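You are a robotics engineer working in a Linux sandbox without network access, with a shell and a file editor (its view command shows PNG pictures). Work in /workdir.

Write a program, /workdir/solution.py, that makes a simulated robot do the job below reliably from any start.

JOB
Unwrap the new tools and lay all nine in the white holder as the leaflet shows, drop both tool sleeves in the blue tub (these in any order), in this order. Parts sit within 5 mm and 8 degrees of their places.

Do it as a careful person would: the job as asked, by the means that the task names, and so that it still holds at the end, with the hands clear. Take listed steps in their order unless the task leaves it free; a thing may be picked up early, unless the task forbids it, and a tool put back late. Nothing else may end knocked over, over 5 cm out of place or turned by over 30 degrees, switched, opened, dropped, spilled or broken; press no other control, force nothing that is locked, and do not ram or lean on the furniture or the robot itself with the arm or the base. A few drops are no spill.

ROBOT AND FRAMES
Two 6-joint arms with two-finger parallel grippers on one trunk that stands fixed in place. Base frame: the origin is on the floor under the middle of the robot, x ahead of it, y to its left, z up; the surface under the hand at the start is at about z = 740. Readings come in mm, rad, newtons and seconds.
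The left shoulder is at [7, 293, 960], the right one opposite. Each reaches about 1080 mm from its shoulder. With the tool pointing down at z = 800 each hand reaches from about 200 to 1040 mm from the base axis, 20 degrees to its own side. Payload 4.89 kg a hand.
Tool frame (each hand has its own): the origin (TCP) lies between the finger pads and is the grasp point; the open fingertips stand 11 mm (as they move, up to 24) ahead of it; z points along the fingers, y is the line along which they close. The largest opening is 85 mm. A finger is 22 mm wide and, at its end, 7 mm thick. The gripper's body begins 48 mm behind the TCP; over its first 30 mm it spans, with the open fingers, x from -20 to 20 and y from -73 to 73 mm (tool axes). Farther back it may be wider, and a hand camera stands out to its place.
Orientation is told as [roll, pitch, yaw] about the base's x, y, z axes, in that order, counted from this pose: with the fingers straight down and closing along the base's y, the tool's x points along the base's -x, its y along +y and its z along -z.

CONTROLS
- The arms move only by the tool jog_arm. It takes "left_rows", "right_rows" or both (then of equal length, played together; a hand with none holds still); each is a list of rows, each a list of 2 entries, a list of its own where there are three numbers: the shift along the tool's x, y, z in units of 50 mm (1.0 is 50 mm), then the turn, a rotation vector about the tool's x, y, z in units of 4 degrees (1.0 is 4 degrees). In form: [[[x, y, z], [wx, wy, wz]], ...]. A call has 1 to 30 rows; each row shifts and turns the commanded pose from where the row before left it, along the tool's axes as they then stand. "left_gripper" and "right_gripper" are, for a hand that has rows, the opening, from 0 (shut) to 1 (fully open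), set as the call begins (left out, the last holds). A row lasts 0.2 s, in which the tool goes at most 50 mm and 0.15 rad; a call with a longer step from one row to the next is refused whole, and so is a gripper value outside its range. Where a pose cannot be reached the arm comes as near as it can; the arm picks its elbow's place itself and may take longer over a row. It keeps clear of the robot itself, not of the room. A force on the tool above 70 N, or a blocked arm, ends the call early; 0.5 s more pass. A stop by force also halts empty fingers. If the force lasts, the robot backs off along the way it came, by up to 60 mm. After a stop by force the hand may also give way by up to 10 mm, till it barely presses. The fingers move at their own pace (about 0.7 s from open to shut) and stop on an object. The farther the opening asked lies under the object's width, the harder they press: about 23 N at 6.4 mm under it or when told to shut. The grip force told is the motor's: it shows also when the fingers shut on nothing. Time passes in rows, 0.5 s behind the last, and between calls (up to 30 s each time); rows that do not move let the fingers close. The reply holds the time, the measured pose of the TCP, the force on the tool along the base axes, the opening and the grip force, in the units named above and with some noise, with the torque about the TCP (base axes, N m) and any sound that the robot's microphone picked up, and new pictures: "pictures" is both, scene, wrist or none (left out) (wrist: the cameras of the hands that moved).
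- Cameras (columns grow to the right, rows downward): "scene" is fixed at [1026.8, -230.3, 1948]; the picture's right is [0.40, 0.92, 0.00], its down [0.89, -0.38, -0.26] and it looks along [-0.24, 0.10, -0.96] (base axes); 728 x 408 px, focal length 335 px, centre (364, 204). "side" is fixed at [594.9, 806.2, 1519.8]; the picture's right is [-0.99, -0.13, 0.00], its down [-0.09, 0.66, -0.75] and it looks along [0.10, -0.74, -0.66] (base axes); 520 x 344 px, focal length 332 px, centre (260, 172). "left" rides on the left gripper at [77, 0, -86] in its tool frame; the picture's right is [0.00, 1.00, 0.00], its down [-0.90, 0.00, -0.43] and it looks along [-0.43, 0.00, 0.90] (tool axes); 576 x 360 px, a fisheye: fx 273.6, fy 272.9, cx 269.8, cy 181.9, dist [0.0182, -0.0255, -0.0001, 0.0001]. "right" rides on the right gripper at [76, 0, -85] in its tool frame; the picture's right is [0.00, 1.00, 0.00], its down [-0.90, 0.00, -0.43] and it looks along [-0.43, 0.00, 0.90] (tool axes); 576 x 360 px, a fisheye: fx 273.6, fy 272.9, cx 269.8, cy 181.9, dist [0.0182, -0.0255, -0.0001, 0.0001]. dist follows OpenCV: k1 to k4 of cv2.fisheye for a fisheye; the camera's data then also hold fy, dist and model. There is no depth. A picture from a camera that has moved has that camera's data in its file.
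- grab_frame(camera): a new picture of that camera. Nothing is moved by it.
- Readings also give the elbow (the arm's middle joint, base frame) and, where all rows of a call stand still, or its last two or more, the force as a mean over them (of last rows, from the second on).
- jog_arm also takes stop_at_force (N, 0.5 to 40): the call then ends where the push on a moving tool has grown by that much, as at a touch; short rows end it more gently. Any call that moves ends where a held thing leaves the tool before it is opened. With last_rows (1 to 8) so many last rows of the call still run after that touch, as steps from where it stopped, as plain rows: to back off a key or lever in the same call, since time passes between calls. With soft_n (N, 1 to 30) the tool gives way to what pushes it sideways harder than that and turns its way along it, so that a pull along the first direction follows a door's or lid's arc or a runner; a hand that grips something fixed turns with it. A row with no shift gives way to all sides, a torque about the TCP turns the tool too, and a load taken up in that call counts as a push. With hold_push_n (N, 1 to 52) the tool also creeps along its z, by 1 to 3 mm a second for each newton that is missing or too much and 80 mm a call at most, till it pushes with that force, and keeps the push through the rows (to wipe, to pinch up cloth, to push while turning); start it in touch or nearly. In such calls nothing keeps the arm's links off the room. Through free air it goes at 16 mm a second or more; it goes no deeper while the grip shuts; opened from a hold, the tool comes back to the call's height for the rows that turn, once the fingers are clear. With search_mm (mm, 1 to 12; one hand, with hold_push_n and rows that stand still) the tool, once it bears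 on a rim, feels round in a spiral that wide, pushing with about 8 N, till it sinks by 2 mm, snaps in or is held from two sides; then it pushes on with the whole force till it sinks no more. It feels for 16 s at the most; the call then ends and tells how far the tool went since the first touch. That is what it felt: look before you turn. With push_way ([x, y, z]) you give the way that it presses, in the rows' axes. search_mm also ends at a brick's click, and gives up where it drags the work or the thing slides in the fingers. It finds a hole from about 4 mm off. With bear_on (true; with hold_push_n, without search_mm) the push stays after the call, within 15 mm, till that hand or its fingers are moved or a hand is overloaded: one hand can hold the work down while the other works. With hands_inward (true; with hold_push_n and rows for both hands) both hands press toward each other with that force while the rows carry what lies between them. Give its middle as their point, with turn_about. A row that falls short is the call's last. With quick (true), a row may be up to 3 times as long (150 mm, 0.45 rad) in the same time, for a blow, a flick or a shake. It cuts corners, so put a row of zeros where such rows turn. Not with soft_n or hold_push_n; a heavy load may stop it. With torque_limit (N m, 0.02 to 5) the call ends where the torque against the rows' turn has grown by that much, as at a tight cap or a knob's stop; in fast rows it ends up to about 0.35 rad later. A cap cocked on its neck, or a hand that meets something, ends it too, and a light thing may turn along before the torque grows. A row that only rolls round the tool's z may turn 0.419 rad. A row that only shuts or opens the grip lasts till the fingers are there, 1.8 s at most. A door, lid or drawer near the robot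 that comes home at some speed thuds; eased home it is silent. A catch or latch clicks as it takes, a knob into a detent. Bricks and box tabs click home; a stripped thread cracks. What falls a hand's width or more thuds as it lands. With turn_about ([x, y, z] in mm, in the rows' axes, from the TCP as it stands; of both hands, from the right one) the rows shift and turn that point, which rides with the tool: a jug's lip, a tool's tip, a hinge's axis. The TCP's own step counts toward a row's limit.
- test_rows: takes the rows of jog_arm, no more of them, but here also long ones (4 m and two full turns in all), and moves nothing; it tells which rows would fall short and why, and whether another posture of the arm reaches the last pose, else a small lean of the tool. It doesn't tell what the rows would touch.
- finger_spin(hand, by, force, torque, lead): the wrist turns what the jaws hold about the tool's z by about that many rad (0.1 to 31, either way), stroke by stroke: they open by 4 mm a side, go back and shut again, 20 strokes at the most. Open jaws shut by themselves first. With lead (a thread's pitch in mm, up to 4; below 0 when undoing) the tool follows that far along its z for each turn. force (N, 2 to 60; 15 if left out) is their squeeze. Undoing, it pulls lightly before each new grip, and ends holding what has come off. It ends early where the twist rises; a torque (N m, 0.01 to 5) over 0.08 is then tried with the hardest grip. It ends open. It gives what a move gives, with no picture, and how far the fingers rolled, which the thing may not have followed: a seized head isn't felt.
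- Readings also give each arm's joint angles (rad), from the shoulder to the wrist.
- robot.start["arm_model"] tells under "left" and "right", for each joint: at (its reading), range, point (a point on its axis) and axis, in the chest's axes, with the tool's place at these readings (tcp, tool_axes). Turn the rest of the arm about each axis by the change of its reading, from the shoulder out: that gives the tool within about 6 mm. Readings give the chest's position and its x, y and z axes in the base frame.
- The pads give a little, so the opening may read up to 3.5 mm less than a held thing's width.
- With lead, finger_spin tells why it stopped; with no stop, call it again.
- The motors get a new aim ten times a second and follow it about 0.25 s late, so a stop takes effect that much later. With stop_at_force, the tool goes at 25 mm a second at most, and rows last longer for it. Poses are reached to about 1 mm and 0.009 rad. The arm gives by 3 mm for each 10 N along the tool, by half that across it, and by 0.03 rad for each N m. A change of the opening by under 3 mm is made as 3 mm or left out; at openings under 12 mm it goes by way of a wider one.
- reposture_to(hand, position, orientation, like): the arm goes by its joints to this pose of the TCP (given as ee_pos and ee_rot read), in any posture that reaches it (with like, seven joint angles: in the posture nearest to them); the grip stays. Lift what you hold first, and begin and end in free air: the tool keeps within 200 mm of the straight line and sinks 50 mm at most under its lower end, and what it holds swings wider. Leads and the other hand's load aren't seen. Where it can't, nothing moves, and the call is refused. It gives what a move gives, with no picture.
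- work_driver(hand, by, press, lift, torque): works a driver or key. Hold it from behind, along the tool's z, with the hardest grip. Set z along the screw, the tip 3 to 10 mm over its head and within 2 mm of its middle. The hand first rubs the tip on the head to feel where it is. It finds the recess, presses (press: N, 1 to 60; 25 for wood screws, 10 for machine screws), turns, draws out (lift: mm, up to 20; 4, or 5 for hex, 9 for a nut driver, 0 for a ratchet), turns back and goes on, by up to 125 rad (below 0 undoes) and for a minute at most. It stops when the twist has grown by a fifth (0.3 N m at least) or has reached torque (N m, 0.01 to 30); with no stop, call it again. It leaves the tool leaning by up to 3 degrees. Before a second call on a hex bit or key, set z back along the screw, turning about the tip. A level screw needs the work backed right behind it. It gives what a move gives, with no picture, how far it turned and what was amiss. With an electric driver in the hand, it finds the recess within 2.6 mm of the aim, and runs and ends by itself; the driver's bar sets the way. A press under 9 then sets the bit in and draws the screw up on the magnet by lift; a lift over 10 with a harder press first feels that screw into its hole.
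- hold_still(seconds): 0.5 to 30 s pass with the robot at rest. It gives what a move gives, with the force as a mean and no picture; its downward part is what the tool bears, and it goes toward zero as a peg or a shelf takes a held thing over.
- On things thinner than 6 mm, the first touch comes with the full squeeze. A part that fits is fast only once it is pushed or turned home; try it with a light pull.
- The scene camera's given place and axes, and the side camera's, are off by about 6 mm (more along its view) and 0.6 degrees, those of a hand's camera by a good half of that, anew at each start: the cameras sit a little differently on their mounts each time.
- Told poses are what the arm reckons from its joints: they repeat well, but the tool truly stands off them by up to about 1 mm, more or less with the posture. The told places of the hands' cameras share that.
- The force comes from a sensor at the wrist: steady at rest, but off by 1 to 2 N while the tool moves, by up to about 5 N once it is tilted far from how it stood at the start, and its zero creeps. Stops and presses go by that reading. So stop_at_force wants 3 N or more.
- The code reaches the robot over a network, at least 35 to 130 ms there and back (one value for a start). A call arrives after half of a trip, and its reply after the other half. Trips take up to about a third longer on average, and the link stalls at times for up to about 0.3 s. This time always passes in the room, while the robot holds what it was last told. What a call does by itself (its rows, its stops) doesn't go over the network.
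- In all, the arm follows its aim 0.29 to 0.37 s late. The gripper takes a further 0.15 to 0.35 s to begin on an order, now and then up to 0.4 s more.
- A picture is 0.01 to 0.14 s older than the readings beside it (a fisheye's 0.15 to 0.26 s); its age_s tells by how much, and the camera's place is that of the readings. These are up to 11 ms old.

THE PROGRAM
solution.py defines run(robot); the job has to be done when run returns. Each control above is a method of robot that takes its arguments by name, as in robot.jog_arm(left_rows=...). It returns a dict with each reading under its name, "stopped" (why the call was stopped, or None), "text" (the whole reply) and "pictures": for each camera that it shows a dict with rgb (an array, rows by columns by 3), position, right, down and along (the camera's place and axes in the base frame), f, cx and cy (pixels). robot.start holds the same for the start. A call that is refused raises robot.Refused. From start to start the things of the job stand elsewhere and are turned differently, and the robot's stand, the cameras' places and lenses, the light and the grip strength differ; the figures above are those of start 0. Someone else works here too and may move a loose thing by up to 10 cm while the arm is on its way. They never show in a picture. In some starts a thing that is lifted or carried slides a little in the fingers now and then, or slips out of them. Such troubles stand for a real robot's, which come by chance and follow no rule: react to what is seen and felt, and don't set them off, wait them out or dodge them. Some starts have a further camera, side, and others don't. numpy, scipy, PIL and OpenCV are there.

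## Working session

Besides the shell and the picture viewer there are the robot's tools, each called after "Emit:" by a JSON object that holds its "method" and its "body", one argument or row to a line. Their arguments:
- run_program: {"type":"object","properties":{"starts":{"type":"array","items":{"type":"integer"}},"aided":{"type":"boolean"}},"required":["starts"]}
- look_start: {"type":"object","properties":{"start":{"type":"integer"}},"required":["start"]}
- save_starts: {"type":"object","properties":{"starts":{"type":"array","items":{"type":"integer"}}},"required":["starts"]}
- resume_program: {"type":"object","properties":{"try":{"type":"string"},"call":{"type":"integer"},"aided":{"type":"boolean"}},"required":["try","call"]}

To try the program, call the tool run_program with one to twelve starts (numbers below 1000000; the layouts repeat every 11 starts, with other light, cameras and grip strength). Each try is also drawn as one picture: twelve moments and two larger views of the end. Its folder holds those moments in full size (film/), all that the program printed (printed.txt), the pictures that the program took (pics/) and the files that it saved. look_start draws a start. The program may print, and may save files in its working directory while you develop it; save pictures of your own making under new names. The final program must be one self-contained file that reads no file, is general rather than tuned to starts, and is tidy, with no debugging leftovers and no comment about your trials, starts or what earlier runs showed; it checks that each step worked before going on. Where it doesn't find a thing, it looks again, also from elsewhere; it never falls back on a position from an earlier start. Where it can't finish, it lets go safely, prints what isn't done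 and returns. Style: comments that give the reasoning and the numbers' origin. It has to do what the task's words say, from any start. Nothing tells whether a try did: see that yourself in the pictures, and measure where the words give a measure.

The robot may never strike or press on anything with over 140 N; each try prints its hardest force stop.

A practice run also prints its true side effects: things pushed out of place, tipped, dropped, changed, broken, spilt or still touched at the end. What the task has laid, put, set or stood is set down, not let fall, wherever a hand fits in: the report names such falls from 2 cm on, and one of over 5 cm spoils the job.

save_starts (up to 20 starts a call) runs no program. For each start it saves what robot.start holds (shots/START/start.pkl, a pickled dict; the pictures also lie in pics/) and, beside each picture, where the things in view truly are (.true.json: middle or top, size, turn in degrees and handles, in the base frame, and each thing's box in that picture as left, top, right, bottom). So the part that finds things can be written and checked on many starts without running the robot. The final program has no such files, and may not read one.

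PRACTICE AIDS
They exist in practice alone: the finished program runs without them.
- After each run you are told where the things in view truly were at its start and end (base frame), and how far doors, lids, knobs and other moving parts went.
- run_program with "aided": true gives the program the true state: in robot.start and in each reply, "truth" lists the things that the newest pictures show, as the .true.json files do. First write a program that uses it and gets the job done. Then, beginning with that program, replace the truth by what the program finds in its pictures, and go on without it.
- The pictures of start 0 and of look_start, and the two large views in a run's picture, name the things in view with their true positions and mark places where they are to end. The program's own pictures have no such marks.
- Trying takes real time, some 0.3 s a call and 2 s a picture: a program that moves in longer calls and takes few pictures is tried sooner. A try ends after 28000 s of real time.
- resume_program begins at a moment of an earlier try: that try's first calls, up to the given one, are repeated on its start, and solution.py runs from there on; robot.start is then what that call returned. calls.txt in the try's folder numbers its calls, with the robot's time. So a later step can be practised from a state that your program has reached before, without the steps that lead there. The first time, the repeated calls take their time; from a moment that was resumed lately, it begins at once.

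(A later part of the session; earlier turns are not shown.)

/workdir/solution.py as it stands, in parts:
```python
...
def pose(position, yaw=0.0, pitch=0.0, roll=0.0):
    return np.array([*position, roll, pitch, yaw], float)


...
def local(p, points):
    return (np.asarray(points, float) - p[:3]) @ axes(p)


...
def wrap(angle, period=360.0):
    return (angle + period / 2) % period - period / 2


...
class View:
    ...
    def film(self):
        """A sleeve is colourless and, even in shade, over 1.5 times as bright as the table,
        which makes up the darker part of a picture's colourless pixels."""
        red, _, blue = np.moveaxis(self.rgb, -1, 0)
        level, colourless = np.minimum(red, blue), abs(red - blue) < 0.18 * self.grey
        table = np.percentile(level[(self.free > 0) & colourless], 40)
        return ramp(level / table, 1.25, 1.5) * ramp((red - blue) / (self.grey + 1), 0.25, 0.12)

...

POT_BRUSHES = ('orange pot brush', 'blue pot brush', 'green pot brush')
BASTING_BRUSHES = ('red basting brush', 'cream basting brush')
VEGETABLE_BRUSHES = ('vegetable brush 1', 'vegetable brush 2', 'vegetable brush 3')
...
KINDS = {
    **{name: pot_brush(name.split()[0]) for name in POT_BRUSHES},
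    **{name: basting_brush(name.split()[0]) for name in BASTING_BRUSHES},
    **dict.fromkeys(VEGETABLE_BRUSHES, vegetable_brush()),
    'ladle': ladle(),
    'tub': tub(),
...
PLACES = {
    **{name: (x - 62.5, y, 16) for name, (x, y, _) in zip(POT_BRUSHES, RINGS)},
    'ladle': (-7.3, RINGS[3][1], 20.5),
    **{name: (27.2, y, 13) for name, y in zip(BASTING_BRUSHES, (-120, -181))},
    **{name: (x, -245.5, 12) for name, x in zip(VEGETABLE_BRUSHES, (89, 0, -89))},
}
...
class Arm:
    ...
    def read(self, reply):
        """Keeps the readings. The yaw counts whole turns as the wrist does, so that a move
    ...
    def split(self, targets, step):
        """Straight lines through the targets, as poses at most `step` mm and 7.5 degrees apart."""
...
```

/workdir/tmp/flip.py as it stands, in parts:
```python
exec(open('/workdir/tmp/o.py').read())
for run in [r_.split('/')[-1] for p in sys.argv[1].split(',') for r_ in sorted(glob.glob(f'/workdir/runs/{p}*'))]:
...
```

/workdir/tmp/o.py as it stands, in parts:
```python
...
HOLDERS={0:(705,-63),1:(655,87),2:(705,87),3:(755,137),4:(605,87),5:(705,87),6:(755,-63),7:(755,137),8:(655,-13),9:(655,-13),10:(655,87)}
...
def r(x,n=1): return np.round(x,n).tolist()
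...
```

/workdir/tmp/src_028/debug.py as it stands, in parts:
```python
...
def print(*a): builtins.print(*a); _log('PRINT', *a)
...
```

View /workdir/tmp/a.png

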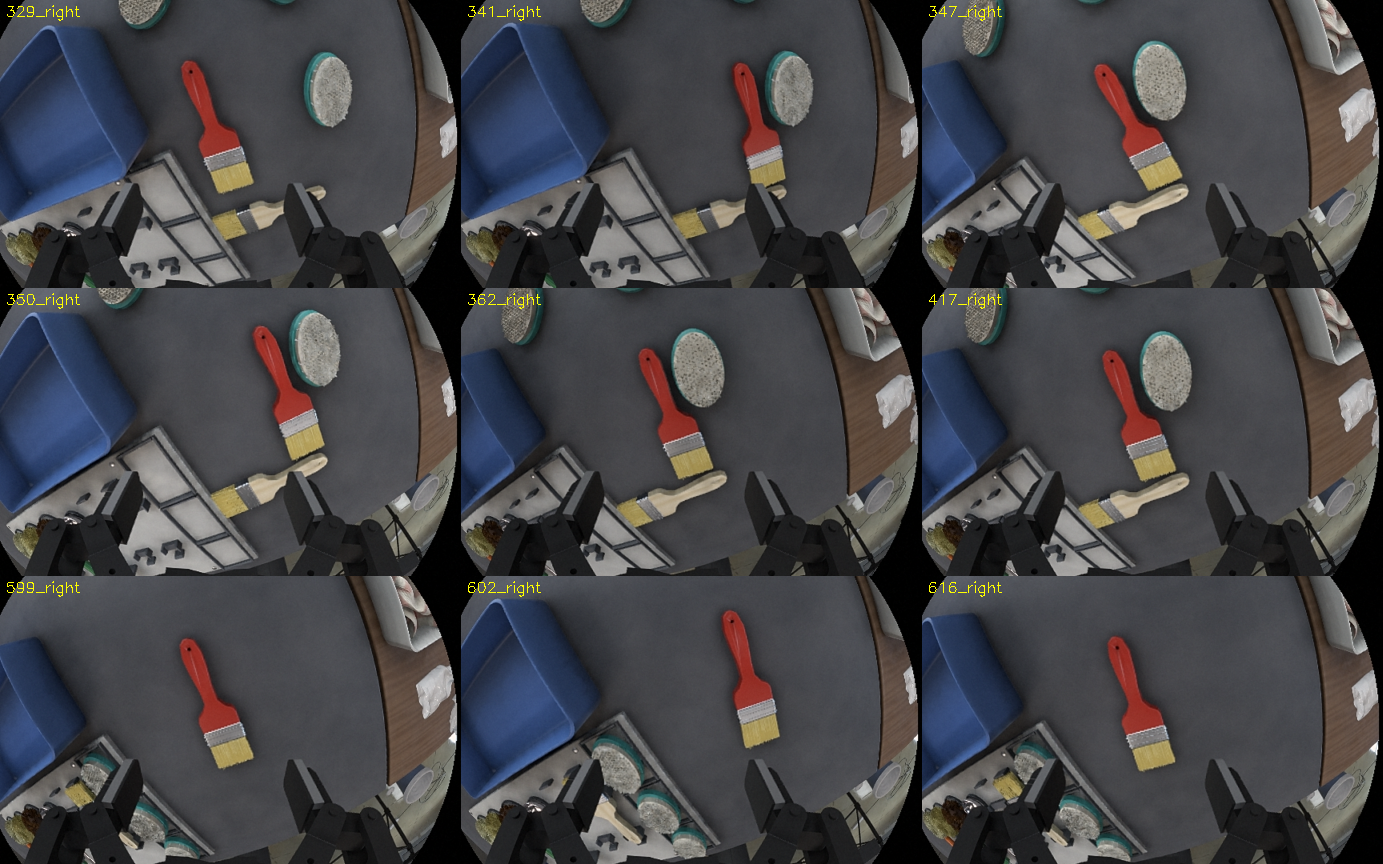

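```bash
cd /workdir && cat > tmp/final_check.py <<'EOF'
exec(open('/workdir/tmp/o.py').read())
# blue, green, orange, ladle, cream, red, 3 veg (x y z yaw); sleeves; tub
E={2002:"709 66 766 0,709 -30 766 0,708 162 766 0,699 -117 770 0,732 -244 763 0,732 -183 763 0,795 -309 762 180,616 -308 762 180,705 -308 762 0,1069 -168 755 0,1071 -201 764 0,1054 -187 777 -163",
2003:"659 214 766 0,660 119 766 0,659 311 766 1,649 33 770 0,684 -95 763 0,682 -33 763 0,566 -158 762 -1,654 -159 762 180,743 -159 762 180,1035 -41 755 0,1032 -79 763 0,1020 -62 777 -12",
2004:"709 215 766 0,708 119 766 0,708 311 766 0,698 34 770 0,732 -94 763 0,732 -33 763 0,616 -158 762 0,704 -158 762 0,794 -159 762 180,914 -18 760 0,951 -28 757 0,931 -37 777 -90",
2005:"759 266 766 0,759 170 766 -1,759 362 766 0,747 84 771 0,783 -45 763 0,782 16 763 0,843 -109 762 -179,755 -108 762 -180,666 -107 762 -179,1081 -44 759 0,1110 -56 765 0,1080 -62 777 -100",
2006:"608 215 766 0,608 119 766 0,608 311 766 1,599 33 770 -1,633 -94 763 0,630 -34 763 -1,605 -159 762 -179,515 -158 762 0,693 -159 762 0,954 -130 757 0,953 -164 758 0,936 -147 777 -176",
2007:"709 215 766 0,708 119 766 0,709 311 766 0,698 33 770 0,733 -94 763 0,732 -33 763 0,617 -158 762 0,794 -159 762 180,705 -159 762 -180,1091 -118 753 0,1080 -151 758 0,1081 -132 777 160",
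2008:"759 66 766 0,758 -31 766 0,759 162 766 0,750 -117 770 -1,783 -245 763 0,780 -184 763 -1,665 -308 762 -180,843 -308 762 -179,754 -309 762 -180,1117 -229 755 0,1141 -265 763 0,1112 -251 777 -154",
2009:"758 265 766 0,758 169 766 0,758 361 766 0,749 82 770 0,783 -45 763 0,781 16 763 -1,665 -108 762 -1,755 -109 762 -180,844 -109 762 0,974 8 757 0,1006 7 760 0,982 -2 777 -91",
2010:"659 116 766 0,658 20 766 0,659 211 766 0,650 -68 770 0,682 -195 763 0,681 -133 763 0,655 -259 762 -179,745 -259 762 0,566 -259 762 1,874 -141 758 0,907 -156 760 0,891 -165 777 -93",
2011:"658 116 766 0,659 20 766 0,659 212 766 0,650 -67 770 -1,682 -195 763 -1,681 -133 763 0,743 -259 762 -179,565 -257 762 180,654 -258 762 -180,1004 -165 755 0,1036 -184 760 0,1012 -184 777 51",
2012:"658 214 766 -1,658 118 766 -1,659 311 766 -1,648 33 771 0,682 -94 763 0,680 -34 763 0,745 -159 762 0,656 -159 762 -179,566 -159 762 180,869 -36 758 0,901 -48 761 0,890 -55 777 -90",
2022:"659 115 766 0,659 20 766 0,659 211 766 0,647 -67 771 1,682 -194 763 0,681 -133 763 0,655 -259 762 -179,567 -257 762 -179,744 -259 762 -180,1010 -159 754 0,1036 -182 760 0,1012 -184 777 51"}
N=['blue pot brush','green pot brush','orange pot brush','ladle','cream basting brush','red basting brush']
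for s,txt in E.items():
    v=np.array([x.split() for x in txt.split(',')],float); H=np.r_[HOLDERS[s%11],750]
    names=N+[VEGETABLE_BRUSHES[i] for i in np.argsort(np.argsort(-v[6:9,0]))]
    d=[np.linalg.norm(p[:3]-H-PLACES[n]) for p,n in zip(v,names)]; a=[abs(wrap(p[3],KINDS[n].period)) for p,n in zip(v,names)]
    print(s,'worst mm',r(max(d)),'deg',max(a),'sleeves in tub frame',r(local(pose(v[11,:3],v[11,3]),v[9:11,:3]),0))
import cv2
ims=[cv2.imread(f'/workdir/runs/028_start{s}/film.png')[620:980,:640] for s in E]
ims=[cv2.imread(sorted(glob.glob(f'/workdir/runs/028_start{s}/film/*.png'))[-1]) for s in E]
ims=[cv2.putText(cv2.resize(i,(520,292)),str(s),(4,16),0,0.6,(0,255,255),2) for i,s in zip(ims,E)]
cv2.imwrite('/workdir/tmp/a.png',np.vstack([np.hstack(ims[k:k+3]) for k in range(0,12,3)]))
EOF
python3 tmp/final_check.py; cmp solution.py runs/028_start2009/solution.py && echo same; python3 -m pyflakes solution.py; grep -nE "open\(|pickle|truth|aided|DEBUG" solution.py; grep -c "held thing left" runs/028*/printed.txt | tr '\n' ' '; grep -c "held thing left" runs/023*/printed.txt | tr '\n' ' '
```

```text
2002 worst mm 1.5 deg 0.0 sleeves in tub frame [[-20.0, -14.0, -22.0], [-12.0, 18.0, -13.0]]
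2003 worst mm 2.3 deg 1.0 sleeves in tub frame [[10.0, 24.0, -22.0], [15.0, -14.0, -14.0]]
2004 worst mm 1.3 deg 0.0 sleeves in tub frame [[-19.0, -17.0, -17.0], [-9.0, 20.0, -20.0]]
2005 worst mm 1.5 deg 1.0 sleeves in tub frame [[-18.0, -2.0, -18.0], [-11.0, 29.0, -12.0]]
2006 worst mm 2.4 deg 1.0 sleeves in tub frame [[-19.0, -16.0, -20.0], [-16.0, 18.0, -19.0]]
2007 worst mm 1.3 deg 0.0 sleeves in tub frame [[-5.0, -17.0, -24.0], [-6.0, 18.0, -19.0]]
2008 worst mm 2.4 deg 1.0 sleeves in tub frame [[-14.0, -18.0, -22.0], [-20.0, 25.0, -14.0]]
2009 worst mm 2.0 deg 1.0 sleeves in tub frame [[-10.0, -8.0, -20.0], [-9.0, 24.0, -17.0]]
2010 worst mm 2.7 deg 1.0 sleeves in tub frame [[-23.0, -18.0, -19.0], [-10.0, 16.0, -17.0]]
2011 worst mm 2.4 deg 1.0 sleeves in tub frame [[10.0, 18.0, -22.0], [15.0, -19.0, -17.0]]
2012 worst mm 2.4 deg 1.0 sleeves in tub frame [[-19.0, -21.0, -19.0], [-7.0, 11.0, -16.0]]
2022 worst mm 1.8 deg 1.0 sleeves in tub frame [[18.0, 17.0, -23.0], [17.0, -17.0, -17.0]]
same
runs/028_start2002/printed.txt:1 runs/028_start2003/printed.txt:1 runs/028_start2004/printed.txt:2 runs/028_start2005/printed.txt:0 runs/028_start2006/printed.txt:0 runs/028_start2007/printed.txt:2 runs/028_start2008/printed.txt:0 runs/028_start2009/printed.txt:2 runs/028_start2010/printed.txt:0 runs/028_start2011/printed.txt:0 runs/028_start2012/printed.txt:0 runs/028_start2022/printed.txt:1 runs/023_start1000/printed.txt:0 runs/023_start1001/printed.txt:0 runs/023_start1002/printed.txt:2 runs/023_start1003/printed.txt:4 runs/023_start1004/printed.txt:0 runs/023_start1005/printed.txt:5 runs/023_start1006/printed.txt:0 runs/023_start1007/printed.txt:2 runs/023_start1008/printed.txt:0 runs/023_start1009/printed.txt:0 runs/023_start1010/printed.txt:0 
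python3.13: No module named pyflakes
```

View /workdir/tmp/a.png

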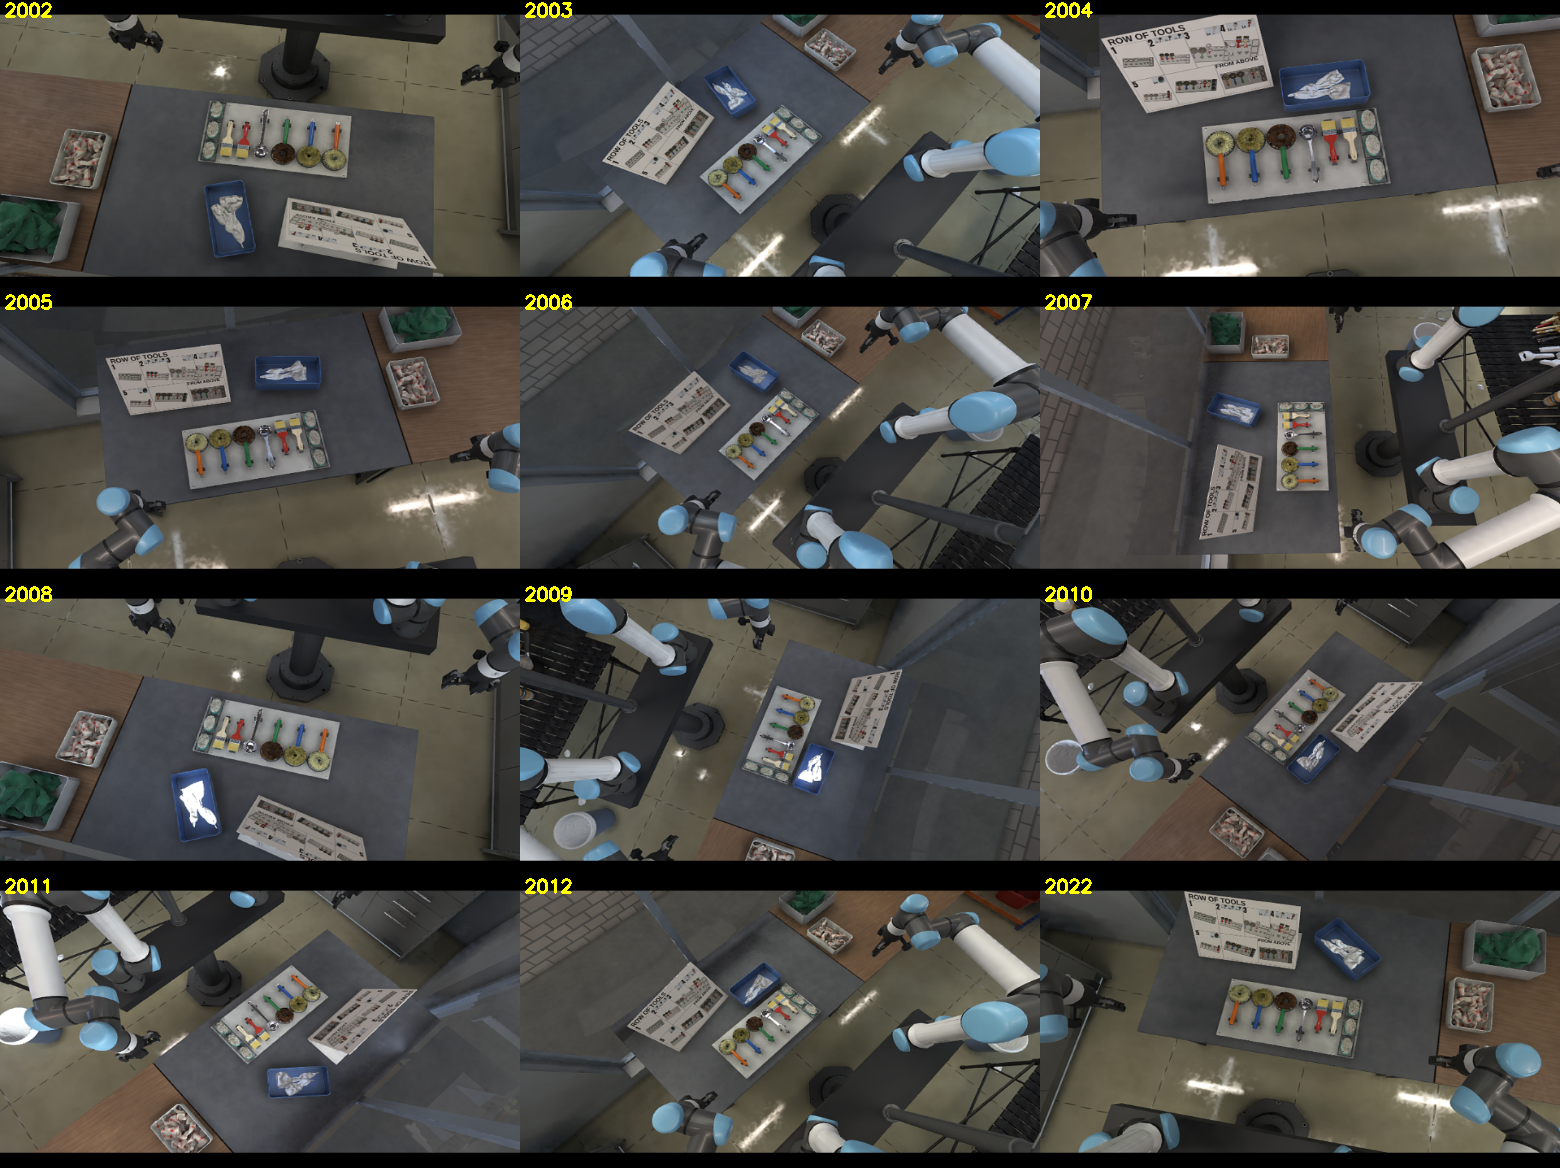

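```bash
cd /workdir && python3 - <<'EOF'
import ast,builtins,symtable,collections
src=open('solution.py').read(); T=ast.parse(src)
used=collections.Counter([n.id for n in ast.walk(T) if isinstance(n,ast.Name) and isinstance(n.ctx,ast.Load)]+[n.attr for n in ast.walk(T) if isinstance(n,ast.Attribute)]+[n.value for n in ast.walk(T) if isinstance(n,ast.Constant) and isinstance(n.value,str)])
top=symtable.symtable(src,'s','exec'); G={s.get_name() for s in top.get_symbols() if s.is_assigned() or s.is_imported() or s.is_namespace()}
print('unused globals',[g for g in G if not used[g]])
print('unused defs',[n.name for n in ast.walk(T) if isinstance(n,ast.FunctionDef) and not used[n.name] and n.name!='__init__'])
def walk(t):
    for s in t.get_symbols():
        if s.is_global() and s.is_referenced() and s.get_name() not in G and not hasattr(builtins,s.get_name()): print('undefined',t.get_name(),s.get_name())
    for c in t.get_children(): walk(c)
walk(top)
for f in ast.walk(T):
    if isinstance(f,ast.FunctionDef):
        L={n.id for n in ast.walk(f) if isinstance(n,ast.Name) and isinstance(n.ctx,ast.Load)}
        S={n.id for n in ast.walk(f) if isinstance(n,ast.Name) and isinstance(n.ctx,ast.Store)}|{a.arg for a in f.args.args}
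        if S-L-{'_','self'}: print('unused local',f.name,S-L-{'_','self'})
EOF
cmp solution.py tmp/solution_028.py && echo "solution.py is the tested file"
```

```text
unused globals ['_', 'run']
unused defs ['run']
solution.py is the tested file
```

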